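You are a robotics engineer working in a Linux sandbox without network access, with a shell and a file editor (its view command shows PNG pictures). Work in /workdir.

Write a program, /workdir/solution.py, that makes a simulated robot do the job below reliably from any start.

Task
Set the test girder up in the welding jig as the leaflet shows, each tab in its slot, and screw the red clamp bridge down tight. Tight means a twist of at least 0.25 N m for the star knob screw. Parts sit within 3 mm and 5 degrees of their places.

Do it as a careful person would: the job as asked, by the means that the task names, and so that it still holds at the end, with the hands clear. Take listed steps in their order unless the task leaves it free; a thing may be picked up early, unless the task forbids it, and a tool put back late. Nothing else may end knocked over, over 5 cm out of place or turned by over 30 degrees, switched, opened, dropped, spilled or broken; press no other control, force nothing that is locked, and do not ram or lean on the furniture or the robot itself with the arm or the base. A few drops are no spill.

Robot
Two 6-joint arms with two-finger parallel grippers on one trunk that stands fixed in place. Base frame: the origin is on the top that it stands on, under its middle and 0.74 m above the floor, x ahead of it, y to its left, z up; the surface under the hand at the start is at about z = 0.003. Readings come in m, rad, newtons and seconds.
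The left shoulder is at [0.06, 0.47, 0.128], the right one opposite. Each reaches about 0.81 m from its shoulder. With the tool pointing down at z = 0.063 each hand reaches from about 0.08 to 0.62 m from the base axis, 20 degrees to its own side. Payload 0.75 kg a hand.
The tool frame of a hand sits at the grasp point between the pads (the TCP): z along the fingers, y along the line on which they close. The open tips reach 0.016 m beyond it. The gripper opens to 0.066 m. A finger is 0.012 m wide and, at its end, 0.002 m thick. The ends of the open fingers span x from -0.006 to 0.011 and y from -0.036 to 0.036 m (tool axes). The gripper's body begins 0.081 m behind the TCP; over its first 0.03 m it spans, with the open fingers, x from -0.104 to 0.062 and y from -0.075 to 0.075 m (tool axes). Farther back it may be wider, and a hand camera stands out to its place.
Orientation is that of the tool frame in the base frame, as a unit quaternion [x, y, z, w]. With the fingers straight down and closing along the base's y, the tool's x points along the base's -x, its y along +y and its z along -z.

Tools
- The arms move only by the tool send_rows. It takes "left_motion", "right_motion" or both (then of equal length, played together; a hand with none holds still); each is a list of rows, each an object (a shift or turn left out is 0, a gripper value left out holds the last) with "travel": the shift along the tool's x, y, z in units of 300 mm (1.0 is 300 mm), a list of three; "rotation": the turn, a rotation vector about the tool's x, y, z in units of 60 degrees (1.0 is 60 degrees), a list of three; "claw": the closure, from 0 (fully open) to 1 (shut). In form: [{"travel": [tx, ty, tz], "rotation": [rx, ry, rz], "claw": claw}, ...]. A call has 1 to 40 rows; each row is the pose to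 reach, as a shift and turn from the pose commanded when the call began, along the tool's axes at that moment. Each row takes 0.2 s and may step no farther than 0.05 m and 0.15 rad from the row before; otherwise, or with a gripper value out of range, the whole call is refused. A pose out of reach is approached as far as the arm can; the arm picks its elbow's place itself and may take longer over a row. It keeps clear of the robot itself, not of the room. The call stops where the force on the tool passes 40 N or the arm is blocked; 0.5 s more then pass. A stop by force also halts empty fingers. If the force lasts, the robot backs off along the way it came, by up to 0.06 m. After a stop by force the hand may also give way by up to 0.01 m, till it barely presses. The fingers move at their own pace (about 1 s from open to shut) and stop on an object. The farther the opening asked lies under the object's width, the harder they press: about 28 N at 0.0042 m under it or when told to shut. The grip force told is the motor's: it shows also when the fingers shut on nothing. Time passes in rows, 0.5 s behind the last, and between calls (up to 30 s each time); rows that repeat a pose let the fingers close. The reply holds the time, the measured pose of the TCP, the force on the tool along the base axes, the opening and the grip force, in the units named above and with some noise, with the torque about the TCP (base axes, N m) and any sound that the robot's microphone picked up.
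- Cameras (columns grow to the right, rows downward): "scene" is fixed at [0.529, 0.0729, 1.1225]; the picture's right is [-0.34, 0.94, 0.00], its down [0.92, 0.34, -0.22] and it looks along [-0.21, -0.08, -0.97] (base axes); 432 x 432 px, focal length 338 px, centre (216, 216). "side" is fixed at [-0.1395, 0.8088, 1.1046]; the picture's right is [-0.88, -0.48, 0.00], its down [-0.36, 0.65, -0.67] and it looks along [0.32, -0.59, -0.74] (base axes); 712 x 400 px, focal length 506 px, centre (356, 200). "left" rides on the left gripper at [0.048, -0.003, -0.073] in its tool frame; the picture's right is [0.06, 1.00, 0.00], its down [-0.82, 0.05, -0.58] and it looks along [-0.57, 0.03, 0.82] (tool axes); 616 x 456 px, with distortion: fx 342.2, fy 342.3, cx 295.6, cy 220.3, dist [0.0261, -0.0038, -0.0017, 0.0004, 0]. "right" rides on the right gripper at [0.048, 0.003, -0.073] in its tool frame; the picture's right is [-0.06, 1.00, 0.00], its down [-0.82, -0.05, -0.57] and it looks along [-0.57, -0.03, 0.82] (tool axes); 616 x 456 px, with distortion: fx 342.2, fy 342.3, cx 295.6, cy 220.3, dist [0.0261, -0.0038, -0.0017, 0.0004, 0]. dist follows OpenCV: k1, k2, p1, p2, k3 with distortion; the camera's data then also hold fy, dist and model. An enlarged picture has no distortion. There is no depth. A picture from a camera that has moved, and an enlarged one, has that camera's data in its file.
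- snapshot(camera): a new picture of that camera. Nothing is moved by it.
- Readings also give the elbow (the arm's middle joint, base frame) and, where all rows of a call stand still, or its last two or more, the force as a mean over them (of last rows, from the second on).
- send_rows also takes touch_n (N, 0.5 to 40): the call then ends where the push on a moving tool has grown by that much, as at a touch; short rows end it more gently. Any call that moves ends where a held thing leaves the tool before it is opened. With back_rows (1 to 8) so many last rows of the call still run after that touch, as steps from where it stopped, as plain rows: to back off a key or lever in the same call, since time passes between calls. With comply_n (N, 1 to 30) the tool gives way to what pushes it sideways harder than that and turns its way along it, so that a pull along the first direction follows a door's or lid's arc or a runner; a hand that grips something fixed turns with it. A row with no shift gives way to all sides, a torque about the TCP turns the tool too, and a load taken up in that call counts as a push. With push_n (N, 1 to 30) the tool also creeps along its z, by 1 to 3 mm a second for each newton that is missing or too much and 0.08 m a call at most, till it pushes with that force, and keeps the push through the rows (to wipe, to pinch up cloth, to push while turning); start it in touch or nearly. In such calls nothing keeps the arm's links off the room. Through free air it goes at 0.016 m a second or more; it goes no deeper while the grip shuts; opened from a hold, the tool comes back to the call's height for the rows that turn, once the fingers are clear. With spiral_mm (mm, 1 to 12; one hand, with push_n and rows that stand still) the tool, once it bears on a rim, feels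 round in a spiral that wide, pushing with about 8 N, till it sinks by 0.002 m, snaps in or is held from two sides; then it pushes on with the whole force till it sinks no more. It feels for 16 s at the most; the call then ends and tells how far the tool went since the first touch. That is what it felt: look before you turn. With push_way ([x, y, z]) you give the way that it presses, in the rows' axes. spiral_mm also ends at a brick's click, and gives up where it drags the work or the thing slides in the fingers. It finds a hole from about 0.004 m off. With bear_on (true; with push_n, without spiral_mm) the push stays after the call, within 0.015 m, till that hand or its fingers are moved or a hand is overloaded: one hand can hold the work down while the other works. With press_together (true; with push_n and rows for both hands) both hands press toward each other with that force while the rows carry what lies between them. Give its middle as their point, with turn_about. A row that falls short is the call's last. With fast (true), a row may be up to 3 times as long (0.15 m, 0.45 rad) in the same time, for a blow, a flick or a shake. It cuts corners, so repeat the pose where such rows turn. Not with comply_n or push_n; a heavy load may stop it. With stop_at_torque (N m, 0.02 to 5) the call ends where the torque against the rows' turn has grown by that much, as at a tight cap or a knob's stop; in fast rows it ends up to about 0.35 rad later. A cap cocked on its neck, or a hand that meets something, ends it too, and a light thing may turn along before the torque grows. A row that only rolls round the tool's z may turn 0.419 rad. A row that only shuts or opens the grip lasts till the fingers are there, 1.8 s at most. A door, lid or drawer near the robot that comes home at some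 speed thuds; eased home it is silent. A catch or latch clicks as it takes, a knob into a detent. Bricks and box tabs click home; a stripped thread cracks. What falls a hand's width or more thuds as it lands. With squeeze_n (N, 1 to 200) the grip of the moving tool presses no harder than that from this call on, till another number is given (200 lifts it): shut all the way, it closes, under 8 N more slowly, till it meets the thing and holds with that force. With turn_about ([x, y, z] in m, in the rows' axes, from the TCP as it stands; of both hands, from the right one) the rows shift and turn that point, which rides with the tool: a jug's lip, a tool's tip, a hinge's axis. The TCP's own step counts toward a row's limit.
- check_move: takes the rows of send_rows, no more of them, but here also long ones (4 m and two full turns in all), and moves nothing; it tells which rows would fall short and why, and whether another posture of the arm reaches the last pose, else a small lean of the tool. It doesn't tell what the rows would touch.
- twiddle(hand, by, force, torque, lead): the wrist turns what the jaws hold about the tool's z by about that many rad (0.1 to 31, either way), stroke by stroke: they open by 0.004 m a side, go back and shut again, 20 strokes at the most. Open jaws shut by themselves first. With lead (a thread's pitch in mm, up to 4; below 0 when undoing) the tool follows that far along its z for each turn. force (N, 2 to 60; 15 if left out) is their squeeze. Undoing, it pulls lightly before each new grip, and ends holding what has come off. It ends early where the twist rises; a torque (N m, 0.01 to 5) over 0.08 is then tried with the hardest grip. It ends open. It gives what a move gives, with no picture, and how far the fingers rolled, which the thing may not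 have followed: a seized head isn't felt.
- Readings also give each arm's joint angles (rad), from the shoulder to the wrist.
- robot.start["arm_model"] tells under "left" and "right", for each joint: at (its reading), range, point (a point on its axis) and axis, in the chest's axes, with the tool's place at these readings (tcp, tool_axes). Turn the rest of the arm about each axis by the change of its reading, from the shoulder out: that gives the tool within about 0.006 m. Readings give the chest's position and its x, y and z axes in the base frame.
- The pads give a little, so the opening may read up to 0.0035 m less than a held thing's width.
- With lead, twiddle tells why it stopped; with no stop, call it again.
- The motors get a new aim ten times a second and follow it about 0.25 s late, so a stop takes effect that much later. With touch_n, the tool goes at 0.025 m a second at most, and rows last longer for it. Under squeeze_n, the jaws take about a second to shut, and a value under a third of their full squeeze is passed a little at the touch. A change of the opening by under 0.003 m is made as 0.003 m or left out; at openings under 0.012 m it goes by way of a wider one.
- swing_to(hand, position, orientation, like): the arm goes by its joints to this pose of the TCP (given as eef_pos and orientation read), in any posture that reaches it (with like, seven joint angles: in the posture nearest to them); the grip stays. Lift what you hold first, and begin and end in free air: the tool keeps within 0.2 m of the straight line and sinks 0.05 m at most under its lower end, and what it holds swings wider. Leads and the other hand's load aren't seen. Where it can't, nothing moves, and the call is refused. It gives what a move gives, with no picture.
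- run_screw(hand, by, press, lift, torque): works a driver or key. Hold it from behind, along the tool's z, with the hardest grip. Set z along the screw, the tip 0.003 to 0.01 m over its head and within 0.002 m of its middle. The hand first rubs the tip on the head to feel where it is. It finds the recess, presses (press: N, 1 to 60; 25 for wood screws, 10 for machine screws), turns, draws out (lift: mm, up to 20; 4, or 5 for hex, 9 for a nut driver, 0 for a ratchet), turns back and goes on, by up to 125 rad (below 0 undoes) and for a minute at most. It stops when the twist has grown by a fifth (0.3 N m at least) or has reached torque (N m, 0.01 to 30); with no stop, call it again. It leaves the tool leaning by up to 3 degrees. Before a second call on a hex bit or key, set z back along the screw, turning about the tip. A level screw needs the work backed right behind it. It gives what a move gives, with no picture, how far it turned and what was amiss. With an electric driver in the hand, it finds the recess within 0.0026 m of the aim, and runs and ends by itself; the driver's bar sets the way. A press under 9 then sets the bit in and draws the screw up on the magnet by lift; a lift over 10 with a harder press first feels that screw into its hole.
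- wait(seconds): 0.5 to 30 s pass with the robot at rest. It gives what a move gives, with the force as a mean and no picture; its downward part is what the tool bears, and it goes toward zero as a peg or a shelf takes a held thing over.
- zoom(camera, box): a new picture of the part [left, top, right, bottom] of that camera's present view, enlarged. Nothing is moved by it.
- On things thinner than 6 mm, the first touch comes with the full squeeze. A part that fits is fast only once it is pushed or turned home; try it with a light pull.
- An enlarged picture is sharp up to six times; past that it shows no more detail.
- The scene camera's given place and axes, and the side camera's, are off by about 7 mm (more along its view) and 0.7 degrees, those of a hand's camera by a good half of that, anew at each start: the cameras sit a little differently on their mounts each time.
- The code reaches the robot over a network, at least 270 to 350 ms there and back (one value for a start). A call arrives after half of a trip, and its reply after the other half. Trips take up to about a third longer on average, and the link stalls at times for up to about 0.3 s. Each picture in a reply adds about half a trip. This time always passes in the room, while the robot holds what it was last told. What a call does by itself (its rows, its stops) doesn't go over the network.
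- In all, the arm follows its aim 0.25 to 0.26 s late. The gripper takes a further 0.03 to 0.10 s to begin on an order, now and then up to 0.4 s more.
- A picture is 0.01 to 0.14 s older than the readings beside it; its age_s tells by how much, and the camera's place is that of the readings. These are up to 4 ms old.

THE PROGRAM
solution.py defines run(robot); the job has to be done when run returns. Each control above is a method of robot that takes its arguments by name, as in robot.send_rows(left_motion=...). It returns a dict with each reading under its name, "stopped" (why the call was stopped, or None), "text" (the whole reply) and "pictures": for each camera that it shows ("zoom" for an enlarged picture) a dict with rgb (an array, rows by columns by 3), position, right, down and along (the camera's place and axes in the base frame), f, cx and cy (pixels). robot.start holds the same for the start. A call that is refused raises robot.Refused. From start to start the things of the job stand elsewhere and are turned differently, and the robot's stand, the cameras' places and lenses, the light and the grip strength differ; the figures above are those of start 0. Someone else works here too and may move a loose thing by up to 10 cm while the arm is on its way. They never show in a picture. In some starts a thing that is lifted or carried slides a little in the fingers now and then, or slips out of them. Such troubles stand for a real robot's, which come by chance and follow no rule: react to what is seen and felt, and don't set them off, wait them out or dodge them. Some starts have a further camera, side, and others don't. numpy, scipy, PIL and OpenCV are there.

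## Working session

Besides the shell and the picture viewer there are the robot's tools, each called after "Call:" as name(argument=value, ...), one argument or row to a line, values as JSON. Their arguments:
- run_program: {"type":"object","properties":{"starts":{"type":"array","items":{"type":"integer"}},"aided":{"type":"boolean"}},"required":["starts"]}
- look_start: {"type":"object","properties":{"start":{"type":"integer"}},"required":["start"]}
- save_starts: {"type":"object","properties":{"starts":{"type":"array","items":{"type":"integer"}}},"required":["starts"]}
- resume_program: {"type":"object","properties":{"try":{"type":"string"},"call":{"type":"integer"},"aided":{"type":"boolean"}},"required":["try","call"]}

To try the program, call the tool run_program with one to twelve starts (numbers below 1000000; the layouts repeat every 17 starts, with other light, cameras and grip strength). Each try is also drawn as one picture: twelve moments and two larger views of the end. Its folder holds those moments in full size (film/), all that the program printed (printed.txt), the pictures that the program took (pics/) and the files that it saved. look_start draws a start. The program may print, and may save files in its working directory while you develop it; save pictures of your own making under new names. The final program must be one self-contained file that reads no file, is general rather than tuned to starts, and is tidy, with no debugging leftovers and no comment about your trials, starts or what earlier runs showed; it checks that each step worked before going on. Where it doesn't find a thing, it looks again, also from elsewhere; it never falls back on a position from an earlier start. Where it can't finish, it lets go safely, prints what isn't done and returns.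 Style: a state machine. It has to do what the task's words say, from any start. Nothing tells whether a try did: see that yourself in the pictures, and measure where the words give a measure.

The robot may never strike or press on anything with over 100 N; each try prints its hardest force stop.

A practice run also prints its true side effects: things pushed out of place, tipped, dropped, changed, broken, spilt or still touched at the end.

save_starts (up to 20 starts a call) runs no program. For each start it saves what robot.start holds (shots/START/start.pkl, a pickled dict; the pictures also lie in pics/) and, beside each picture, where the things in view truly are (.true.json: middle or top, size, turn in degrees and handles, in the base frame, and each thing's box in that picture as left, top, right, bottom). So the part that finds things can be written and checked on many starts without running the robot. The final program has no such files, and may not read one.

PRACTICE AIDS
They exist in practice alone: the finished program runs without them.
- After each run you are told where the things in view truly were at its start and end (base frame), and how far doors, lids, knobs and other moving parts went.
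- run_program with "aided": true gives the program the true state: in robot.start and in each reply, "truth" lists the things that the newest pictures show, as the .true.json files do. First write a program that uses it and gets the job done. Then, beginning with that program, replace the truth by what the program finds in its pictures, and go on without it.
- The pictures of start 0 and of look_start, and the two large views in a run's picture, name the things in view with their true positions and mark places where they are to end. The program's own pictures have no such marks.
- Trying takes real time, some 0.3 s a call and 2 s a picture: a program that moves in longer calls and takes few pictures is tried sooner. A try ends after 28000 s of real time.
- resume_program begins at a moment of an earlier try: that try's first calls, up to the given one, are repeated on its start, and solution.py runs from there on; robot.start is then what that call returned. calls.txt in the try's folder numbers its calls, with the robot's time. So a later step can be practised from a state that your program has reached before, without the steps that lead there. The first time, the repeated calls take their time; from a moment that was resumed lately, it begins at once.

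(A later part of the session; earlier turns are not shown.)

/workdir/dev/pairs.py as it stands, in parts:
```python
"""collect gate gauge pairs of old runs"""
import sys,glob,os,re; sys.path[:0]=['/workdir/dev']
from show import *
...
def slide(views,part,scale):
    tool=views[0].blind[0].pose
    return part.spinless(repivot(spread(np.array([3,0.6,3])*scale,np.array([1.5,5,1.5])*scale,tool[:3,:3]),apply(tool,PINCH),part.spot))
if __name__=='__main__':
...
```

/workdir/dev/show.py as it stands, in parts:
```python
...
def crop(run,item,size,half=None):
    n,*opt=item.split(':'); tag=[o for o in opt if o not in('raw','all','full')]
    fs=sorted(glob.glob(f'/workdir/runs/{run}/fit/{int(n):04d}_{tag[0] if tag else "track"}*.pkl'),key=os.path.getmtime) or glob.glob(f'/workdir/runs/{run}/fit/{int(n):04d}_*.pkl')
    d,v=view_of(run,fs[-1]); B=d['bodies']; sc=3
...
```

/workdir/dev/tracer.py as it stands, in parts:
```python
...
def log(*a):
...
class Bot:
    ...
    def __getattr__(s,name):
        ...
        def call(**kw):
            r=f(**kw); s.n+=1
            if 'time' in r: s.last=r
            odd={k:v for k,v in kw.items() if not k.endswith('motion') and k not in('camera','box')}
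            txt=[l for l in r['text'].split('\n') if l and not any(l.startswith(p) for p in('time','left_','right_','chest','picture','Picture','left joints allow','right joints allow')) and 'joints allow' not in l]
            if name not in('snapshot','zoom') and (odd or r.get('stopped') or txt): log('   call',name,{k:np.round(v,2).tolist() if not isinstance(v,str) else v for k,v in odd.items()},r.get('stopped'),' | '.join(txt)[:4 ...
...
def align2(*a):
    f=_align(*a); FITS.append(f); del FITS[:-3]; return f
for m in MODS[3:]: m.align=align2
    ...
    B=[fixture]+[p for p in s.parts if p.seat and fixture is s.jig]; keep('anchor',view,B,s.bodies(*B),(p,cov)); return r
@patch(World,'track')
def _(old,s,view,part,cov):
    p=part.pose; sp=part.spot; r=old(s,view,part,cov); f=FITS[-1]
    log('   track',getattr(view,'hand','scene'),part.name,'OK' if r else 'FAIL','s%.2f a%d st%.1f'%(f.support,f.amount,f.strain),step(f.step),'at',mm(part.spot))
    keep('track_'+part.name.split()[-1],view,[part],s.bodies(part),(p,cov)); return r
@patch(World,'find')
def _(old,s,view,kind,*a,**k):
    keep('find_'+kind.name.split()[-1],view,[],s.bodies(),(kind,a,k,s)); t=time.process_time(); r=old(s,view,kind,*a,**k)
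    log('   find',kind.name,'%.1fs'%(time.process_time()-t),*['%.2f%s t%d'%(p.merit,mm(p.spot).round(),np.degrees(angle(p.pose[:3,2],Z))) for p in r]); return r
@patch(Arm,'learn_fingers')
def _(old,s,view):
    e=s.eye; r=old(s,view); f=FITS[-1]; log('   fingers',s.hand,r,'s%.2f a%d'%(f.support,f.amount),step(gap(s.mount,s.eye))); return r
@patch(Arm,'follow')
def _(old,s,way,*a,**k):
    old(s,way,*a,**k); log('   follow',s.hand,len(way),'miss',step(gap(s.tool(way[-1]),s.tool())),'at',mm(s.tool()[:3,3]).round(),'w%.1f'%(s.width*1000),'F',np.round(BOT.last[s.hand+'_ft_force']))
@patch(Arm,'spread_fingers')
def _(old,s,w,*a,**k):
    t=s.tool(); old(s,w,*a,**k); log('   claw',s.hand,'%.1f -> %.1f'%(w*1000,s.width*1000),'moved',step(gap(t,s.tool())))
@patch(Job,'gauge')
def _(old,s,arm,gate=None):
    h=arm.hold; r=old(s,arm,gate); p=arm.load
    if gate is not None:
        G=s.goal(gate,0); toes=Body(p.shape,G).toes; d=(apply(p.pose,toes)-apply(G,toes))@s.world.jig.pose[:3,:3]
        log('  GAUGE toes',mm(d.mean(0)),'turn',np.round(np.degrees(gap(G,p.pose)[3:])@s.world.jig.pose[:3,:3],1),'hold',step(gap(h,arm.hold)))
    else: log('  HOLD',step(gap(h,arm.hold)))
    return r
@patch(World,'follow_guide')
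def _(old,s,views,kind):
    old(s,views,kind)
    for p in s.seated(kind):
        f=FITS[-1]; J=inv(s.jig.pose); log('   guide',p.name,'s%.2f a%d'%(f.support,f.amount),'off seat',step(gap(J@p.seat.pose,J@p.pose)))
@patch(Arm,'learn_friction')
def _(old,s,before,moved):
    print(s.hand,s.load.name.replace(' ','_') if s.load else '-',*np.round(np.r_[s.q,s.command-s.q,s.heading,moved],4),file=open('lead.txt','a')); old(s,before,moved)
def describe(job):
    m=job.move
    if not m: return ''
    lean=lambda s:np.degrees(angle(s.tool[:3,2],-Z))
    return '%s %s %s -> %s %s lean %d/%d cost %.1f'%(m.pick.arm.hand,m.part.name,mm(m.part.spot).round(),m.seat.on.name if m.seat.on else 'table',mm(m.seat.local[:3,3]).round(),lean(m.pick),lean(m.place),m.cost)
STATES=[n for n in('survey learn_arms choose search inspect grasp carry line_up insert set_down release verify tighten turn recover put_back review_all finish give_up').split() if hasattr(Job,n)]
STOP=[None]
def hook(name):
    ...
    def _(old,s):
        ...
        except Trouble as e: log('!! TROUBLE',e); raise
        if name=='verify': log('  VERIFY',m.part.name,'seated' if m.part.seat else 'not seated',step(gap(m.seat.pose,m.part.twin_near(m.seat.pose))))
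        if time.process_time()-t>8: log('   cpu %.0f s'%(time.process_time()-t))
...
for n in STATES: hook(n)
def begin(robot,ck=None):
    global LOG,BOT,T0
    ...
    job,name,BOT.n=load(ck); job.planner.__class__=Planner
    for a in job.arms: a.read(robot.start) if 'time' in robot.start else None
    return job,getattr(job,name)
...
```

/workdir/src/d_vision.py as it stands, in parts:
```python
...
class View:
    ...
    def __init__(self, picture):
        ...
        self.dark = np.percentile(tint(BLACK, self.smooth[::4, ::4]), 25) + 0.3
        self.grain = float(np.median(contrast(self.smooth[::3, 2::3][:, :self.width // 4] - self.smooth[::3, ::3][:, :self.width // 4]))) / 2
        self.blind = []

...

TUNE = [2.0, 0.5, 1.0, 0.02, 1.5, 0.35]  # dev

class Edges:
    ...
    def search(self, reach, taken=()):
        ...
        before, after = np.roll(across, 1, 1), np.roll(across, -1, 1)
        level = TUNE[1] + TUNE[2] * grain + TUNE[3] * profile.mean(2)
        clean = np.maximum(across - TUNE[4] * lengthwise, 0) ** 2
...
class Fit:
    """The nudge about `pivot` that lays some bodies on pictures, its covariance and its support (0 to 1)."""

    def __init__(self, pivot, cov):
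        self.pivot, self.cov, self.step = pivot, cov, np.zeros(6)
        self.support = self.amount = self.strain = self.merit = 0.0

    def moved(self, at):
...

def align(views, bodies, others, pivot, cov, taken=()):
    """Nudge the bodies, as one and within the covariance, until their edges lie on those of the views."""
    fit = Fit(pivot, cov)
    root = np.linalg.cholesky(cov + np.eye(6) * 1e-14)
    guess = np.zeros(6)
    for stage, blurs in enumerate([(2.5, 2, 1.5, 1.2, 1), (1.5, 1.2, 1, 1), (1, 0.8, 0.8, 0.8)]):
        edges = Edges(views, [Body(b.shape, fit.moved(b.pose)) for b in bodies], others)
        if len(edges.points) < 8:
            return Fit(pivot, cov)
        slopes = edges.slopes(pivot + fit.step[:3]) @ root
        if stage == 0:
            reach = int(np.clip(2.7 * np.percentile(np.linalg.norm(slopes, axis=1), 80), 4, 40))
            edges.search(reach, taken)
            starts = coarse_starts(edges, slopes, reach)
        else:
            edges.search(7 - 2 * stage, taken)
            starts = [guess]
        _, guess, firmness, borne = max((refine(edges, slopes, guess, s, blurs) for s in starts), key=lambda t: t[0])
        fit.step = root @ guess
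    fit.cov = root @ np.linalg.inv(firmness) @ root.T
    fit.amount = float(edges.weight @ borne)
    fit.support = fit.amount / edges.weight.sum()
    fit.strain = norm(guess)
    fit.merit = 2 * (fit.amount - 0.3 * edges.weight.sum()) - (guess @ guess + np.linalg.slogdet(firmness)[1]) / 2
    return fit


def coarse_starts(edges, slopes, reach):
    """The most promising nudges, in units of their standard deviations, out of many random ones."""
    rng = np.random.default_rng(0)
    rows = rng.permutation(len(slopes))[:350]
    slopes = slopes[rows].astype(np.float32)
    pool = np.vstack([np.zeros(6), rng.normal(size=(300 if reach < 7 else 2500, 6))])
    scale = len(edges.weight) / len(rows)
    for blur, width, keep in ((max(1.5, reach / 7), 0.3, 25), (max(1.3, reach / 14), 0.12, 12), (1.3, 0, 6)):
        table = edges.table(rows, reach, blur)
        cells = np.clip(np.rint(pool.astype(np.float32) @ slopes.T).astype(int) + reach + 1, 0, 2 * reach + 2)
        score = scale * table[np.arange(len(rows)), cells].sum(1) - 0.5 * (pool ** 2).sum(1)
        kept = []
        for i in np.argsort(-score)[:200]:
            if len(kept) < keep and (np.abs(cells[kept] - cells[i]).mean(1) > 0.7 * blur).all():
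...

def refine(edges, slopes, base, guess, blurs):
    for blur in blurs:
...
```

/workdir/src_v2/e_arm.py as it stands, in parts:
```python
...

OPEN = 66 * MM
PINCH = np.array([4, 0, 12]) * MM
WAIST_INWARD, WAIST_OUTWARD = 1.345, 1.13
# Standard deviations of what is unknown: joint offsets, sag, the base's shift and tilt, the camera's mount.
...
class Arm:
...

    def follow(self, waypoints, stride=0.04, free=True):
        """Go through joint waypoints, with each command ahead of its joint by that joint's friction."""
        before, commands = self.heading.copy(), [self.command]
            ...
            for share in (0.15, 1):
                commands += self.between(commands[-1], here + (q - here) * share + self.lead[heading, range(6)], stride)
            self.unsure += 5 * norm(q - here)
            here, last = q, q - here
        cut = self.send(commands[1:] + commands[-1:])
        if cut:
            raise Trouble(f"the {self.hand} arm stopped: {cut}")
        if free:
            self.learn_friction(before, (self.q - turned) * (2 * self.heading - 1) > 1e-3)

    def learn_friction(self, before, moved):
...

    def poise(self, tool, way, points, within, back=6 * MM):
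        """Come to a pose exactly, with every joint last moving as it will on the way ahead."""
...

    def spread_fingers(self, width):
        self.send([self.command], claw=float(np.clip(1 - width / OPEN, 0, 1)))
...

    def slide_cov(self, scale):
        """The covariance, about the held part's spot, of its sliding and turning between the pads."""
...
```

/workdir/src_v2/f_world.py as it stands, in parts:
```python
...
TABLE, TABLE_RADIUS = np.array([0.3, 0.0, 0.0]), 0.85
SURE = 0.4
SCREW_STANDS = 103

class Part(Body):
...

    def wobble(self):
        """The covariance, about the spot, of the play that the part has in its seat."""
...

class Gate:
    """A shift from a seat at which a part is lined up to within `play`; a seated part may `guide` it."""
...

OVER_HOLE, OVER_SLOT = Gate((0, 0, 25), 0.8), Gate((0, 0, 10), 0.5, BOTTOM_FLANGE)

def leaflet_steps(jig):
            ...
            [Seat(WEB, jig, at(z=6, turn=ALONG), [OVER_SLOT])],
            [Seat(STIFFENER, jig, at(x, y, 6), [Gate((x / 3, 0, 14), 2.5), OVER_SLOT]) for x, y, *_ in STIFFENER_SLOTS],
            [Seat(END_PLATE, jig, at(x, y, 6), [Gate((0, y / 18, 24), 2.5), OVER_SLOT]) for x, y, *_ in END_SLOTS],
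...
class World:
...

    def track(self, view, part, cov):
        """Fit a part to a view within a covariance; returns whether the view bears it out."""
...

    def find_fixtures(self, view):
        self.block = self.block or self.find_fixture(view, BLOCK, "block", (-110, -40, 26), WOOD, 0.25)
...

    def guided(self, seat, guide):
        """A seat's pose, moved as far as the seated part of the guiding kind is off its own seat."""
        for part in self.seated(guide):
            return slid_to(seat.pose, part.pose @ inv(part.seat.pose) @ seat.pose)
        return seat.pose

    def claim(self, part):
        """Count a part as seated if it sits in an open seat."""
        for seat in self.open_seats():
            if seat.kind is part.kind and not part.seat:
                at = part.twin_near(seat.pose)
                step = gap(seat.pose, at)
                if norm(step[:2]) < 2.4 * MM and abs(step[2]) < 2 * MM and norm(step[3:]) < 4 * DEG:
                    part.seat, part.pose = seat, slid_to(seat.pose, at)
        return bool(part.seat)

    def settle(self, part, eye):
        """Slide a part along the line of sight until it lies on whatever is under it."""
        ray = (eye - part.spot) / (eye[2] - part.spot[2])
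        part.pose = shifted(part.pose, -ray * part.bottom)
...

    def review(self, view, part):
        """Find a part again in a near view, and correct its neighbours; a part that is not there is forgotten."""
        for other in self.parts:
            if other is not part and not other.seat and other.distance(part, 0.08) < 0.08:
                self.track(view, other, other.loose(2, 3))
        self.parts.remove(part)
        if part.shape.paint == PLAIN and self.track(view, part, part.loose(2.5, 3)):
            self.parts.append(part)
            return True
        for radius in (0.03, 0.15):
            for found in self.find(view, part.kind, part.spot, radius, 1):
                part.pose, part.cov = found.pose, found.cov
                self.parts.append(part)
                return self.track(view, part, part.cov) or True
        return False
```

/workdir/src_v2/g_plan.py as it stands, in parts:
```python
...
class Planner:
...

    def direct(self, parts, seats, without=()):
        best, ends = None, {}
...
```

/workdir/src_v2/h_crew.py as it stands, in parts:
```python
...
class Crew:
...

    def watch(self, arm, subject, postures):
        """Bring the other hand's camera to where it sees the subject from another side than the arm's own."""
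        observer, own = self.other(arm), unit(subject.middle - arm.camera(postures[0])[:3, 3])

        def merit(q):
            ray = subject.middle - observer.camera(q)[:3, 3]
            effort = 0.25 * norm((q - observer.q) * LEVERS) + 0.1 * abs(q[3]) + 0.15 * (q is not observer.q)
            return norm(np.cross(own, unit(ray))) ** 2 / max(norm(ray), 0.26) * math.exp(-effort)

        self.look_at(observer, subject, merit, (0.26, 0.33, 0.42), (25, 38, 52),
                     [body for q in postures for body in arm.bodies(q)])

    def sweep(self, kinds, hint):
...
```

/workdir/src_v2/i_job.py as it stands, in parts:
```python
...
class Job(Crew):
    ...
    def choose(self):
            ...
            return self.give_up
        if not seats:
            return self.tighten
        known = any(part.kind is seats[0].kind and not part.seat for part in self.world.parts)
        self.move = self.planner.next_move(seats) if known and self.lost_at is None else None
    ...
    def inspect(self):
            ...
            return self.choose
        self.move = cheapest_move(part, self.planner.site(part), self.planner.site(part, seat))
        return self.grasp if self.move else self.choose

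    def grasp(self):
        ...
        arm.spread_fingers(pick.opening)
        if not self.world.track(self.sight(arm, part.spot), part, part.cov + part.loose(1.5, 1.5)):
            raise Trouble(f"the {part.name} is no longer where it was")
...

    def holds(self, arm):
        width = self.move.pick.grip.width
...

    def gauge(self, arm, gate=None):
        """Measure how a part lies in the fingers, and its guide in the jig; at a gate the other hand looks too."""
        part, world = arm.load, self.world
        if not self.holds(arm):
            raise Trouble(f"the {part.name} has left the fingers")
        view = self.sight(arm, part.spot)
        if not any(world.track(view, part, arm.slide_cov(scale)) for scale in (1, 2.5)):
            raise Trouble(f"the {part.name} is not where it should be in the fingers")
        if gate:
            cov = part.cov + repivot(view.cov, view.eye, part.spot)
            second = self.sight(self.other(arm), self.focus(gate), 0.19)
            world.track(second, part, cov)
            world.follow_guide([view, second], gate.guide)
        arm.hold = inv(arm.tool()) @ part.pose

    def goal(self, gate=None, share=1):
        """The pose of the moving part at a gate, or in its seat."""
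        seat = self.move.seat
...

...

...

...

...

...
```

```bash
cd /workdir; cat > /tmp/e4.py <<'E'
import sys; sys.path.insert(0,'/workdir/dev')
from ed import *
cut('src/d_vision.py','def align(','def refine(','''def align(views, bodies, others, pivot, cov, taken=()):
    """Nudge the bodies, as one and within the covariance, until their edges lie on those of the views."""
    fit = Fit(pivot, cov)
    root = np.linalg.cholesky(cov + np.eye(6) * 1e-14)
    guess, reach = np.zeros(6), 0
    for stage, blurs in enumerate([(2.5, 2, 1.5, 1.2, 1), (1.5, 1.2, 1, 1), (1.5, 1.2, 1, 1), (1, 0.8, 0.8, 0.8)]):
        if stage == 1 and reach < 6:
            continue
        edges = Edges(views, [Body(b.shape, fit.moved(b.pose)) for b in bodies], others)
        if len(edges.points) < 8:
            return Fit(pivot, cov)
        slopes = edges.slopes(pivot + fit.step[:3]) @ root
        reach = (int(np.clip(2.7 * np.percentile(np.linalg.norm(slopes, axis=1), 80), 4, 40)), reach, 5, 3)[stage]
        edges.search(reach, taken)
        starts = (scattered_starts(edges, slopes, reach) if stage == 0 else
                  sliding_starts(edges, slopes, guess, reach) if stage == 1 else [guess])
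        _, guess, firmness, borne = max((refine(edges, slopes, guess, s, blurs) for s in starts), key=lambda t: t[0])
        fit.step = root @ guess
    fit.cov = root @ np.linalg.inv(firmness) @ root.T
    fit.amount = float(edges.weight @ borne)
    fit.support = fit.amount / edges.weight.sum()
    fit.strain = norm(guess)
    fit.merit = 2 * (fit.amount - 0.3 * edges.weight.sum()) - (guess @ guess + np.linalg.slogdet(firmness)[1]) / 2
    return fit


def promising(edges, slopes, base, pool, reach, blur, most):
    """The best few of a pool of nudges that differ from each other; nudges are in standard deviations."""
    rows = np.random.default_rng(0).permutation(len(slopes))[:350]
    moved = (pool - base).astype(np.float32) @ slopes[rows].T.astype(np.float32)
    cells = np.clip(np.rint(moved).astype(int) + reach + 1, 0, 2 * reach + 2)
    score = edges.table(rows, reach, blur)[np.arange(len(rows)), cells].sum(1) * len(slopes) / len(rows)
    kept = []
    for i in np.argsort((pool ** 2).sum(1) / 2 - score)[:200]:
        if len(kept) < most and (np.abs(cells[kept] - cells[i]).mean(1) > 0.7 * blur).all():
            kept.append(i)
    return pool[kept]


def scattered_starts(edges, slopes, reach):
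    rng = np.random.default_rng(0)
    pool = np.vstack([np.zeros(6), rng.normal(size=(300 if reach < 7 else 2500, 6))])
    for blur, width, most in ((max(1.5, reach / 7), 0.3, 25), (max(1.3, reach / 14), 0.12, 12)):
        pool = promising(edges, slopes, 0, pool, reach, blur, most)
        pool = np.vstack([pool, np.repeat(pool, 40, 0) + rng.normal(size=(40 * len(pool), 6)) * width])
    return promising(edges, slopes, 0, pool, reach, 1.3, 6)


def sliding_starts(edges, slopes, guess, reach):
    """Nudges along each of the ways in which a fit can slide while most of its edges stay where they are."""
    ways = np.linalg.eigh(slopes.T @ (slopes * edges.weight[:, None]))[1].T
    lines = [guess + np.outer(np.r_[-3:-0.2:0.08, 0.25:3:0.08], way) for way in np.vstack([ways, np.eye(6)[:3]])]
    return [guess] + [start for line in lines for start in promising(edges, slopes, guess, line, reach, 1.3, 1)]


''')
sub('src/d_vision.py','TUNE = [2.0, 0.5, 1.0, 0.02, 1.5, 0.35]','TUNE = [2.0, 0.3, 0.8, 0.015, 1.5, 0.35]')
sub('dev/pairs.py','spread(np.array([3,0.6,3])*scale,np.array([1.5,5,1.5])*scale,','spread((3*scale,0.3,3*scale),(0.6+0.3*scale,5*scale,0.6+0.3*scale),')
E
python /tmp/e4.py; cd dev; python bench.py; time python bench2.py "[{}]" v | sed "s/array//g; s/'//g; s/  */ /g"
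```

```text
53 0.026366233825683594
36 637 start [-11.1 -0.5 -5.8] (err, ([-10. , 0.2, -6.4]), m-28.5 a16.4 s0.19) (err, ([-0.1, 0.4, -8.1]), m15.8 a41.9 s0.48)
36 647 start [-0.1 0. -0.5] (err, ([-0.1, 0.1, -0.3]), m20.9 a41.2 s0.47) (err, ([ 0.1, -0.9, -4. ]), m26.6 a46.0 s0.56)
36 647 start [-7.3 -0.3 0.4] (err, ([-2.6, -0.1, 0. ]), m-4.1 a30.3 s0.38) (err, ([-0.1, -0.2, -2.4]), m21.1 a42.7 s0.52)
41 418 start [-6.5 0.4 -5.4] (err, ([-6.5, -0.7, -5.4]), m-5.0 a6.8 s0.31) (err, ([-0.2, 0.2, -5.6]), m12.5 a29.6 s0.53)
41 501 start [ 1.3 0. -9.3] (err, ([ 0.3, 0.1, -9.7]), m7.6 a29.9 s0.46) (err, ([ 0.1, 0.1, -10.3]), m12.0 a28.0 s0.50)
41 559 start [-5.1 -0.2 -2.6] (err, ([-0.2, 0. , -3.4]), m8.5 a34.6 s0.57) (err, ([ 0.1, 0.6, -3.5]), m18.3 a33.4 s0.58)
47 467 start [ 8.2 -0.7 2.2] (err, ([ 0.8, -0.8, 0.4]), m15.4 a45.8 s0.57) (err, ([ 0. , 0.9, -0.5]), m23.4 a40.9 s0.59)
47 481 start [-2.9 0.3 -1. ] (err, ([-1.4, 0.7, -0.4]), m22.0 a33.0 s0.60) (err, ([-0. , 0.3, -0.1]), m23.5 a35.8 s0.64)
47 586 start [-1.5 0.9 -2.5] (err, ([-0.4, 0.2, -2.4]), m25.7 a33.9 s0.64) (err, ([-0.2, 1. , -0.7]), m36.0 a43.9 s0.73)
47 633 start [ 5.8 0.7 -3.4] (err, ([ 1.5, -0.1, -2.4]), m-7.8 a21.0 s0.35) (err, ([-0.3, 0.6, -0.7]), m19.0 a33.8 s0.60)
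47 638 start [-6.6 0.1 0.2] (err, ([-6.6, 0.4, 0.3]), m-24.9 a9.2 s0.15) (err, ([-0.2, 0.7, -0.8]), m22.4 a40.6 s0.58)
{} | 0.2: med 0.09 >0.7: 3 >1.5: 1 | 1.0: med 0.20 >0.7: 12 >1.5: 6 sup 0.61 dm max 5.7
real	0m11.944s
user	0m11.587s
sys	0m0.356s
```

```bash
cd /workdir; cat > /tmp/e5.py <<'E'
import sys; sys.path.insert(0,'/workdir/dev')
from ed import *
V='src/d_vision.py'
sub(V,'''TUNE = [2.0, 0.3, 0.8, 0.015, 1.5, 0.35]  # dev


''','')
sub(V,'TUNE[0]','2')
sub(V,'level = TUNE[1] + TUNE[2] * grain + TUNE[3] * profile.mean(2)','level = 0.4 + 0.9 * grain + 0.018 * profile.mean(2)')
sub(V,'TUNE[4]','1.5'); sub(V,'TUNE[5]','0.35')
sub(V,'''        self.grain = float(np.median(contrast(self.smooth[::3, 2::3][:, :self.width // 4] - self.smooth[::3, ::3][:, :self.width // 4]))) / 2
''','''        self.grain = float(np.median(contrast(np.diff(self.smooth[::4, ::2], axis=1)))) / 2
''')
sub(V,'''        self.support = self.amount = self.strain = self.merit = 0.0
''','''        self.support = self.amount = self.extent = self.strain = 0.0
        self.merit = -math.inf
''')
sub(V,'''    fit.amount = float(edges.weight @ borne)
    fit.support = fit.amount / edges.weight.sum()
    fit.strain = norm(guess)
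    fit.merit = 2 * (fit.amount - 0.3 * edges.weight.sum()) -''','''    fit.amount, fit.extent = float(edges.weight @ borne), float(edges.weight.sum())
    fit.support, fit.strain = fit.amount / fit.extent, norm(guess)
    fit.merit = 2 * (fit.amount - 0.3 * fit.extent) -''')
sub(V,'''    """The nudge about `pivot` that lays some bodies on pictures, its covariance and its support (0 to 1)."""''',
'''    """The nudge about `pivot` that lays some bodies on pictures, and its covariance.

    Of the `extent` of edges in sight an `amount` is borne out, which is its `support`; `merit` is a log-likelihood.
    """''')

A='src/e_arm.py'
sub(A,'''    def follow(self, waypoints, stride=0.04, free=True):
        """Go through joint waypoints, with each command ahead of its joint by that joint's friction."""''','''    def play(self, commands):
        cut = self.send(commands + commands[-1:])
        if cut:
            raise Trouble(f"the {self.hand} arm stopped: {cut}")

    def follow(self, waypoints, stride=0.04, last_stride=None):
        """Go through joint waypoints, with each command ahead of its joint by that joint's friction."""''')
sub(A,'''                commands += self.between(commands[-1], here + (q - here) * share + self.lead[heading, range(6)], stride)
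''','''                commands += self.between(commands[-1], here + (q - here) * share + self.lead[heading, range(6)],
                                         last_stride if last_stride and q is waypoints[-1] else stride)
''')
sub(A,'''        cut = self.send(commands[1:] + commands[-1:])
        if cut:
            raise Trouble(f"the {self.hand} arm stopped: {cut}")
        if free:
            self.learn_friction(before, (self.q - turned) * (2 * self.heading - 1) > 1e-3)
''','''        self.play(commands[1:])
        self.learn_friction(before, (self.q - turned) * (2 * self.heading - 1) > 1e-3)
''')
cut(A,'    def poise(','    def spread_fingers','''    def poise(self, tool, way, points, within, back=10 * MM):
        """Come to a pose exactly: slowly, and with every joint last moving as it will on the way ahead."""
        q = self.joints_for(tool)
        behind = shifted(tool, -way * back)
        lean = self.joints_for(behind) - q
        lean = np.sign(lean + 1e-4) * np.maximum(np.abs(lean), 3.5e-3)
        for _ in range(3):
            self.follow(self.line(behind)[:-1] + [q + lean, q + 0.75 * lean, q], 0.008, max(1.1 * MM, within))
            across, along = self.miss(tool, way, points)
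            if across < within and abs(along) < 2.5 * MM:
                break

    def advance(self, tool, way, beyond):
        """Go on to a pose and a little beyond, in stages so short that a blocked tool presses only lightly.

        Returns how far the tool stays short of the pose.
        """
        short = (tool[:3, 3] - self.tool()[:3, 3]) @ way
        while True:
            aim = self.joints_for(shifted(tool, -way * max(short - STAGE, -beyond)))
            self.play(self.between(self.command, aim + self.lead[self.heading, range(6)], 1.6 * MM))
            before, short = short, (tool[:3, 3] - self.tool()[:3, 3]) @ way
            if before - STAGE <= -beyond or before - short < 0.25 * STAGE or short < 0.5 * MM - beyond:
                return short

''')
sub(A,'OPEN = 66 * MM\n','OPEN = 66 * MM\nSTAGE = 6.5 * MM\n')
cut(A,'    def slide_cov(',None,'''    def slides(self):
        """Guesses at the held part's pose: as it was, or slid and turned between the pads, or pushed up there."""
        tool, part, guesses = self.tool(), self.load, []
        for scale, up, odds in ((0.25, 0, 0), (1.2, 0, 3), (1.2, 7, 5), (3, 0, 8)):
            slide = spread((3 * scale, 0.3, 3 * scale), np.array([0.3, 5, 0.3]) * scale + (0.6, 0, 0.6), tool[:3, :3])
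            cov = part.spinless(repivot(slide, apply(tool, PINCH), part.spot)) + part.loose(0.3, 0.3)
            guesses.append((shifted(part.pose, Z * up * MM), cov, odds))
        return guesses
''')

W='src/f_world.py'
sub(W,'SURE = 0.4\n','UPRIGHT_PLATES = (WEB, STIFFENER, END_PLATE)\nSURE = 0.4\n')
cut(W,'    def wobble(self):','class Gate','''    def near(self, cov, odds=0):
        """A guess at its pose: a pose, a covariance about the spot and the logarithm of the odds against it."""
        return self.pose, cov, odds

    def wobble(self, at, lean=0.0):
        """The covariance, about the spot, of the play that the part has in its seat."""
        lean = lean or (0.8 if self.kind in UPRIGHT_PLATES else 0.1)
        play = spread((0.6, 0.6, 0.15), (lean, lean / 3, 0.4), at[:3, :3])
        return self.spinless(repivot(play, at[:3, 3], apply(at, self.kind.spot)))

    def stands(self, at):
        """Guesses at how it stands in a seat: squarely, or, for a plate, tipped to either side."""
        tips = [at @ pose(turn=tipped(X, lean)) for lean in (-10, 10) if self.kind in UPRIGHT_PLATES]
        return [(at, self.wobble(at), 0)] + [(tip, self.wobble(tip, 2.5), 6) for tip in tips]

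    @property
    def leans(self):
        return bool(self.seat) and angle(self.pose[:3, 2], Z) > 1 * DEG


''')
sub(W,'''[Seat(STIFFENER, jig, at(x, y, 6), [Gate((x / 3, 0, 14), 2.5), OVER_SLOT]) for x, y, *_ in STIFFENER_SLOTS],''',
'''[Seat(STIFFENER, jig, at(x, y, 6), [Gate((x, 0, 14), 4), Gate((x / 4, 0, 11), 1.5, BOTTOM_FLANGE),
                                                Gate((x / 40, 0, 10), 0.6, BOTTOM_FLANGE)])
             for x, y, *_ in STIFFENER_SLOTS],''')
sub(W,'Gate((0, 0, 10), 0.5, BOTTOM_FLANGE)','Gate((0, 0, 10), 0.6, BOTTOM_FLANGE)')
cut(W,'    def track(self','    def find_fixtures','''    def track(self, views, part, *guesses):
        """Fit a part to views from the likeliest of some guesses.

        Returns whether the views bear it out, or None where they show too little of it.
        """
        others = self.bodies(part)
        taken = [explained(view, others) for view in views]
        fits = [(align(views, [Body(part.shape, at)], others, apply(at, part.kind.spot), cov, taken), at, odds)
                for at, cov, odds in guesses]
        if fits[0][0].extent < 12:
            return None
        fit, at, _ = max(fits, key=lambda entry: entry[0].merit - entry[2])
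        if fit.support < 0.38:
            return False
        part.pose, part.cov = fit.moved(at), fit.cov + part.loose(0.15, 0.3)
        if len(views) == 1:
            part.cov += along_ray(views[0].eye, part.spot, 8 * norm(part.spot - views[0].eye))
        return True

    def check_seated(self, views, *kinds):
        """Measure how the seated parts of some kinds lie within their play, and whether a plate has tipped."""
        for part in [part for kind in kinds for part in self.seated(kind)]:
            square = slid_to(part.seat.pose, part.pose)
            guesses = [part.near(part.wobble(part.pose, 2.5))] * part.leans + part.stands(square)
            if self.track(views, part, *guesses) and angle(part.pose[:3, 2], Z) < 4 * DEG:
                part.pose = slid_to(square, part.pose)

''')
cut(W,'    def guided(self','    def settle','''    def guided(self, seat, guide):
        """A seat's pose, moved as far as the seated part of the guiding kind is off its own seat."""
        for part in self.seated(guide):
            return slid_to(seat.pose, slid_to(part.seat.pose, part.pose) @ inv(part.seat.pose) @ seat.pose)
        return seat.pose

    def claim(self, part):
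        """Count a part as seated if it sits in an open seat; a plate may be tipped there."""
        for seat in self.open_seats():
            if seat.kind is part.kind and not part.seat:
                home = self.guided(seat, seat.gates[-1].guide)
                at = part.twin_near(home)
                step = gap(np.eye(4), inv(home) @ at)
                tipped_over = part.kind in UPRIGHT_PLATES and 4 * DEG < abs(step[3]) < 16 * DEG
                if norm(step[:2]) < 2.3 * MM and abs(step[2]) < 2.3 * MM and norm(step[3 + tipped_over:]) < 4.2 * DEG:
                    part.seat, part.pose = seat, at if tipped_over else slid_to(home, at)
        return bool(part.seat)

''')
cut(W,'    def review(self',None,'''    def review(self, view, part):
        """Find a part again in a near view, and correct its neighbours; a part that is not there is forgotten."""
        resting = spread((2, 2, 0.7), (1.5, 1.5, 3))
        for other in self.parts:
            if other is not part and not other.seat and other.distance(part, 0.08) < 0.08:
                self.track([view], other, other.near(resting if other.shape.paint == PLAIN else other.loose(2, 3)))
        if part.shape.paint == PLAIN and self.track([view], part, part.near(resting), part.near(part.loose(3, 4), 5)):
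            return True
        self.parts.remove(part)
        for radius in (0.03, 0.15):
            for found in self.find(view, part.kind, part.spot, radius, 1):
                part.pose, part.cov = found.pose, found.cov
                self.parts.append(part)
                self.track([view], part, part.near(part.cov))
                return True
        return False
''')

H='src/h_crew.py'
cut(H,'    def watch(self','        self.look_at(observer','''    def watch(self, arm, subject, postures):
        """Bring the other hand's camera to where it sees the subject from the side on which the fingers close."""
        observer, closing = self.other(arm), arm.tool(postures[0])[:3, 1]
        own = unit(subject.middle - arm.camera(postures[0])[:3, 3])

        def merit(q):
            ray = subject.middle - observer.camera(q)[:3, 3]
            aspect = 0.3 * norm(np.cross(own, unit(ray))) ** 2 + (closing @ unit(ray)) ** 2
            effort = 0.25 * norm((q - observer.q) * LEVERS) + 0.1 * abs(q[3]) + 0.15 * (q is not observer.q)
            return aspect / max(norm(ray), 0.26) * math.exp(-effort)

''')

J='src/i_job.py'
sub(J,'''        if not seats:
            return self.tighten
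''','''        for part in self.world.parts:
            self.move = part.leans and self.planner.again(part, part.seat)
            if self.move:
                return self.grasp
        if not seats:
            return self.tighten
''')
sub(J,'''        self.move = cheapest_move(part, self.planner.site(part), self.planner.site(part, seat))
''','''        self.move = self.planner.again(part, seat)
''')
sub('src/g_plan.py','''    def direct(self''','''    def again(self, part, seat):
        return cheapest_move(part, self.site(part), self.site(part, seat))

    def direct(self''')
cut(J,'        if not self.world.track(self.sight(arm, part.spot), part, part.cov','    def holds','''        view = self.sight(arm, part.spot)
        if part.seat:
            self.world.check_seated([view], part.kind)
            if not part.leans:
                return self.choose
        elif self.world.track([view], part, part.near(part.cov + part.loose(1.2, 1.5))) is False:
            raise Trouble(f"the {part.name} is no longer where it was")
        tool = part.pose @ pick.local
        way, play = tool[:3, 2], (pick.opening - pick.grip.width) / 2
        arm.poise(shifted(tool, -way * 20 * MM), way, [PINCH], play / 4)
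        if arm.advance(tool, way, 0) > 1.5 * MM and arm.advance(tool, way, 2 * MM) > 4 * MM:
            raise Trouble(f"the fingers do not get down to the {part.name}")
        arm.spread_fingers(0)
        if not self.holds(arm):
            raise Trouble(f"the fingers did not close on the {part.name}")
        off = apply(inv(arm.tool()), apply(tool, PINCH)) - PINCH
        if part.seat:
            arm.take(part, inv(arm.tool()) @ part.pose)
            return self.straighten
        arm.take(part, pose(off * (1, 0, 1)) @ inv(pick.grip.tool))
        arm.reach(shifted(arm.tool(), Z * pick.rise), 5 * MM)
        return self.carry

    def straighten(self):
        """Stand a plate up that has tipped in its slot."""
        part, arm = self.move.part, self.move.pick.arm
        arm.reach(slid_to(part.seat.pose, part.pose) @ inv(arm.hold), 1.2 * MM, 2 * MM)
        part.seat = None
        return self.release

''')
cut(J,'    def gauge(self','    def carry(self','''    def gauge(self, arm, gate=None):
        """Measure how a part lies in the fingers, and its guide in the jig; at a gate the other hand looks too."""
        part, world = arm.load, self.world
        if not self.holds(arm):
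            raise Trouble(f"the {part.name} has left the fingers")
        views = self.views(arm, bool(gate))
        world.check_seated(views, gate and gate.guide)
        if world.track(views, part, *arm.slides()) is False and gate:
            raise Trouble(f"the {part.name} is not where it should be in the fingers")
        arm.hold = inv(arm.tool()) @ part.pose

    def views(self, arm, watched):
        """The hand's own view of the moving part and, if it is watched, the other's view of it and of its seat."""
        part = self.move.part
        views = [self.sight(arm, part.spot)]
        if watched:
            corners = np.vstack([apply(at, part.shape.hull) for at in (part.pose, self.move.seat.pose)])
            size = max(0.17, 0.04 + norm(np.ptp(corners, axis=0)))
            views.append(self.sight(self.other(arm), (corners.min(0) + corners.max(0)) / 2, size))
        return views

    def goal(self, gate=None, height=None):
        """The pose of the moving part in its seat, or at a gate, or at a height in line with a gate."""
        seat = self.move.seat
        at = self.world.guided(seat, gate and gate.guide) @ self.twin
        if gate:
            at = shifted(at, seat.pose[:3, :3] @ np.r_[gate.shift[:2], gate.shift[2] if height is None else height])
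        return at

''')
sub(J,'''        if gate.shift[:2].any():
''','''        if norm(gate.shift[:2]) > 2 * MM:
''')
sub(J,'if across < 1.4 * gate.play and abs(along) < 4 * MM:','if across < 1.4 * gate.play and abs(along) < 3.5 * MM:')
cut(J,'        depth = 0 if last else','    def set_down','''        goal = self.goal(gate, 0 if last else self.gates[1].shift[2] + 12 * MM)
        if arm.advance(goal @ inv(arm.hold), -Z, 3 * MM) > 2.5 * MM and self.tries:
            arm.press(7, spiral_mm=2.5)
        self.gauge(arm, gate)
        toes = Body(part.shape, goal).toes
        heights = (apply(part.pose, toes) - apply(goal, toes))[:, 2]
        if (heights.mean() < 2.3 * MM and heights.max() < 4.5 * MM) or (not last and heights.max() < 50 * MM):
            self.gates.pop(0)
            return self.release if last else self.line_up
        self.tries += 1
        arm.reach(shifted(arm.tool(), Z * max(gate.shift[2] - heights.min(), 4 * MM)), 4 * MM, 0.004)
        self.gauge(arm, gate)
        if self.tries == 4 or not self.planner.held(arm, self.move.pick.grip, [self.move.seat]):
            raise Trouble(f"the {part.name} does not go into its seat")
        return self.line_up

''')
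sub(J,'''        arm.reach(shifted(self.goal(), Z * 12 * MM) @ inv(arm.hold), 4 * MM)
        arm.follow(arm.line(shifted(self.goal(), -Z * 4 * MM) @ inv(arm.hold)), 0.004, False)
''','''        arm.poise(shifted(self.goal(), Z * 12 * MM) @ inv(arm.hold), -Z, [PINCH], 4 * MM)
        arm.advance(self.goal() @ inv(arm.hold), -Z, 5 * MM)
''')
cut(J,'        view = self.sight(arm, part.spot)\n        seen =','        if not seen and','''        views = self.views(arm, bool(move.seat.gates))
        world.check_seated(views, *UPRIGHT_PLATES * (part.kind in UPRIGHT_PLATES))
        guesses = [part.near(part.loose(2, 3), 3)]
        if move.seat in world.open_seats():
            guesses += part.stands(slid_to(move.seat.pose, part.twin_near(move.seat.pose)))
        seen = world.track(views, part, *guesses)
''')

T='dev/tracer.py'
cut(T,"@patch(World,'track')","@patch(World,'find')",'''@patch(World,'track')
def _(old,s,views,part,*guesses):
    p=part.pose; del FITS[:]; r=old(s,views,part,*guesses); F=FITS[-len(guesses):]
    k=int(np.argmax([f.merit-g[2] for f,g in zip(F,guesses)])); f=F[k]
    log('   track','+'.join(getattr(v,'hand','scene')[0] for v in views),part.name,r,'g%d'%k,'m'+'/'.join('%.0f'%f.merit for f in F),'s%.2f a%d st%.1f'%(f.support,f.amount,f.strain),step(gap(p,part.pose)) if r else '','at',mm(part.spot),true_error(s,part))
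    for v in views: keep('track_'+part.name.split()[-1]+('_seated' if part.seat else ''),v,[part],s.bodies(part),(p,guesses))
    return r
TRUTH={}
WORDS={'stop disc':'disc','brass stud':'stud','web':'web plate'}
def true_error(w,part):
    if not TRUTH or not w.jig: return ''
    def centre(p):
        return p.middle
    pairs=[]
    for p in w.parts:
        if p.seat and p.kind is DISC:
            c=[np.array(t['centre']) for t in TRUTH.get('discs',[])]
            if c:
                t=min(c,key=lambda t:norm(t-p.middle))
                if norm(t-p.middle)<0.02: pairs.append((apply(p.seat.pose,p.shape.middle),t))
    if len(pairs)<3: return ''
    a,b=np.array(pairs).transpose(1,0,2); za,zb=(a-a.mean(0))[:,:2]@(1,1j),(b-b.mean(0))[:,:2]@(1,1j)
    R=rot(Z*np.angle(np.vdot(za,zb))); est=R@(part.middle-a.mean(0))+b.mean(0)
    c=[t for t in TRUTH.get('now',[]) if WORDS.get(part.name,part.name) in t['name']]
    if not c: return ''
    t=min(c,key=lambda t:norm(np.array(t['centre'])-est))
    return 'ERR %s tilt %s/%.0f'%(mm((est-t['centre'])@w.jig.pose[:3,:3]),t['tilt'],np.degrees(min(angle(part.pose[:3,2],Z),angle(part.pose[:3,2],-Z))))
def note_truth(r):
    T=r.get('truth')
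    if not T or not r.get('pictures'): return
    T=T if isinstance(T,list) else T.get('things',[])
    now={(t['name'],tuple(np.round(t['centre'],2))):t for t in T}
    TRUTH['now']=list(T)+[t for t in TRUTH.get('prev',[]) if not any(u['name']==t['name'] and norm(np.array(u['centre'])-t['centre'])<0.015 for u in T)]
    TRUTH['prev']=list(T)
    D=[t for t in T if 'disc' in t['name']]
    TRUTH['discs']=D+[t for t in TRUTH.get('discs',[]) if not any(norm(np.array(u['centre'])-t['centre'])<0.02 for u in D)]
''')
sub(T,"            if 'time' in r: s.last=r\n","            if 'time' in r: s.last=r\n            note_truth(r)\n")
sub(T,"del FITS[:-3]","del FITS[:-6]")
cut(T,"@patch(World,'follow_guide')","@patch(Arm,'learn_friction')",'''@patch(Arm,'advance')
def _(old,s,tool,way,*a):
    n=BOT.n; r=old(s,tool,way,*a); log('   advance',s.hand,BOT.n-n,'short %.1f'%(r*1000),'miss',step(gap(tool,s.tool())),'w%.1f'%(s.width*1000),'F',np.round(BOT.last[s.hand+'_ft_force'])); return r
''')
sub(T,"grasp carry line_up","grasp straighten carry line_up")
sub(T,"log('  VERIFY',m.part.name,'seated' if m.part.seat else 'not seated',","log('  VERIFY',m.part.name,'LEANS' if m.part.leans else 'seated' if m.part.seat else 'not seated',")
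sub(T,"if name=='verify':","if name=='verify' and m:")
sub(T,"    for a in job.arms: a.read(","    for p in job.world.parts: p.shape=p.kind.shape\n    if RESTEP: restep(job)\n    for a in job.arms: a.read(")
sub(T,"def begin(",'''RESTEP=True
def restep(job):
    new=leaflet_steps(job.world.jig) if job.world.jig else []
    for a,b in zip(sum(job.world.steps,[]),sum(new,[])): a.gates,a.local=b.gates,b.local
def begin(''')
sub('dev/show.py',"fs=sorted(glob.glob(f'/workdir/runs/{run}/fit/{int(n):04d}_{tag[0] if tag else \"track\"}*.pkl'),key=os.path.getmtime)","fs=sorted(glob.glob(f'/workdir/runs/{run}/fit/{int(n):04d}_{tag[0] if tag else \"track\"}*.pkl'),key=lambda f:('seated' not in f,os.path.getmtime(f)))")
E
python /tmp/e5.py; cd dev; python -c "import tracer"; cd ..; for s in 36 41; do ls runs/015_start$s/ck | tr '\n' ' ' | grep -o "[0-9]*_choose" | tr '\n' ' '; grep VERIFY runs/015_start$s/log.txt | cut -c1-70 | tail -8; done
```

```text
0050_choose 0103_choose 0135_choose 0167_choose 0206_choose 0237_choose 0277_choose 0346_choose 0379_choose 0412_choose 0447_choose 0487_choose 0528_choose 0617_choose 0852_choose  346   844   VERIFY brass stud not seated [0.4 0.8 0.1] [ 0.4 -0.2  0.
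 379   921   VERIFY brass stud seated [ 0.5 -0.1  0. ] [0. 0. 0.]°
 412  1011   VERIFY bottom flange seated [-1.3  1.2  0. ] [0.  0.  0.2
 447  1130   VERIFY web not seated [-1.5  1.9 -0.2] [ 0.   0.1 -0.1]°
 487  1224   VERIFY web not seated [-1.  -7.7 -3.1] [-2.8  5.5 -0.3]°
 528  1356   VERIFY web seated [-0.2  1.7  0. ] [ 0.   0.  -0.4]°
 617  1556   VERIFY stiffener not seated [-0.2 -0.7  3. ] [-0.3 -0.5  
 852  2127   VERIFY stiffener not seated [-0.5 -0.7 -2.3] [ 2.4 -0.4  
0050_choose 0083_choose 0111_choose 0142_choose 0173_choose 0211_choose 0242_choose 0282_choose 0295_choose 0298_choose 0328_choose 0360_choose 0392_choose 0423_choose 0479_choose 0534_choose 0564_choose  282   668   VERIFY brass stud seated [-0.1  0.2  0. ] [0. 0. 0.]°
 328   742   VERIFY bottom flange seated [-0.3  0.3  0. ] [0.  0.  0.1
 360   816   VERIFY web seated [ 0.2 -0.7  0. ] [0. 0. 0.]°
 392   918   VERIFY stiffener seated [ 0.9 -1.4  0. ] [0.  0.  0.1]°
 423   994   VERIFY stiffener not seated [-2.8 -1.1 -1.6] [-0.4  2.1 -
 479  1128   VERIFY stiffener not seated [ 1.6 -0.5  1.1] [ 0.5  0.  -
 534  1261   VERIFY stiffener not seated [ 1.2 -0.2 -5.8] [-0.   0.5  
 564  1335   VERIFY stiffener not seated [ 0.7 -2.4  0.3] [-1.4 -0.1 -
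```

```bash
cd /workdir; cat > dev/sol.sh <<'E'
#!/bin/bash
# sol.sh [ck-file|-] [stop-expr] [state]
ck=None; [ -n "$1" ] && [ "$1" != "-" ] && ck="'/workdir/runs/$1'"
st=None; [ -n "$3" ] && st="'$3'"
cat > /workdir/solution.py <<F
import sys; sys.path.insert(0,'/workdir/dev'); import tracer
def run(robot): tracer.go(robot, ck=$ck, stop=lambda job,name: ${2:-job.setbacks>6}, state=$st)
F
E
chmod +x dev/sol.sh; dev/sol.sh - "name=='tighten' or job.setbacks>5"; cat solution.py
```

```text
import sys; sys.path.insert(0,'/workdir/dev'); import tracer
def run(robot): tracer.go(robot, ck=None, stop=lambda job,name: name=='tighten' or job.setbacks>5, state=None)
```

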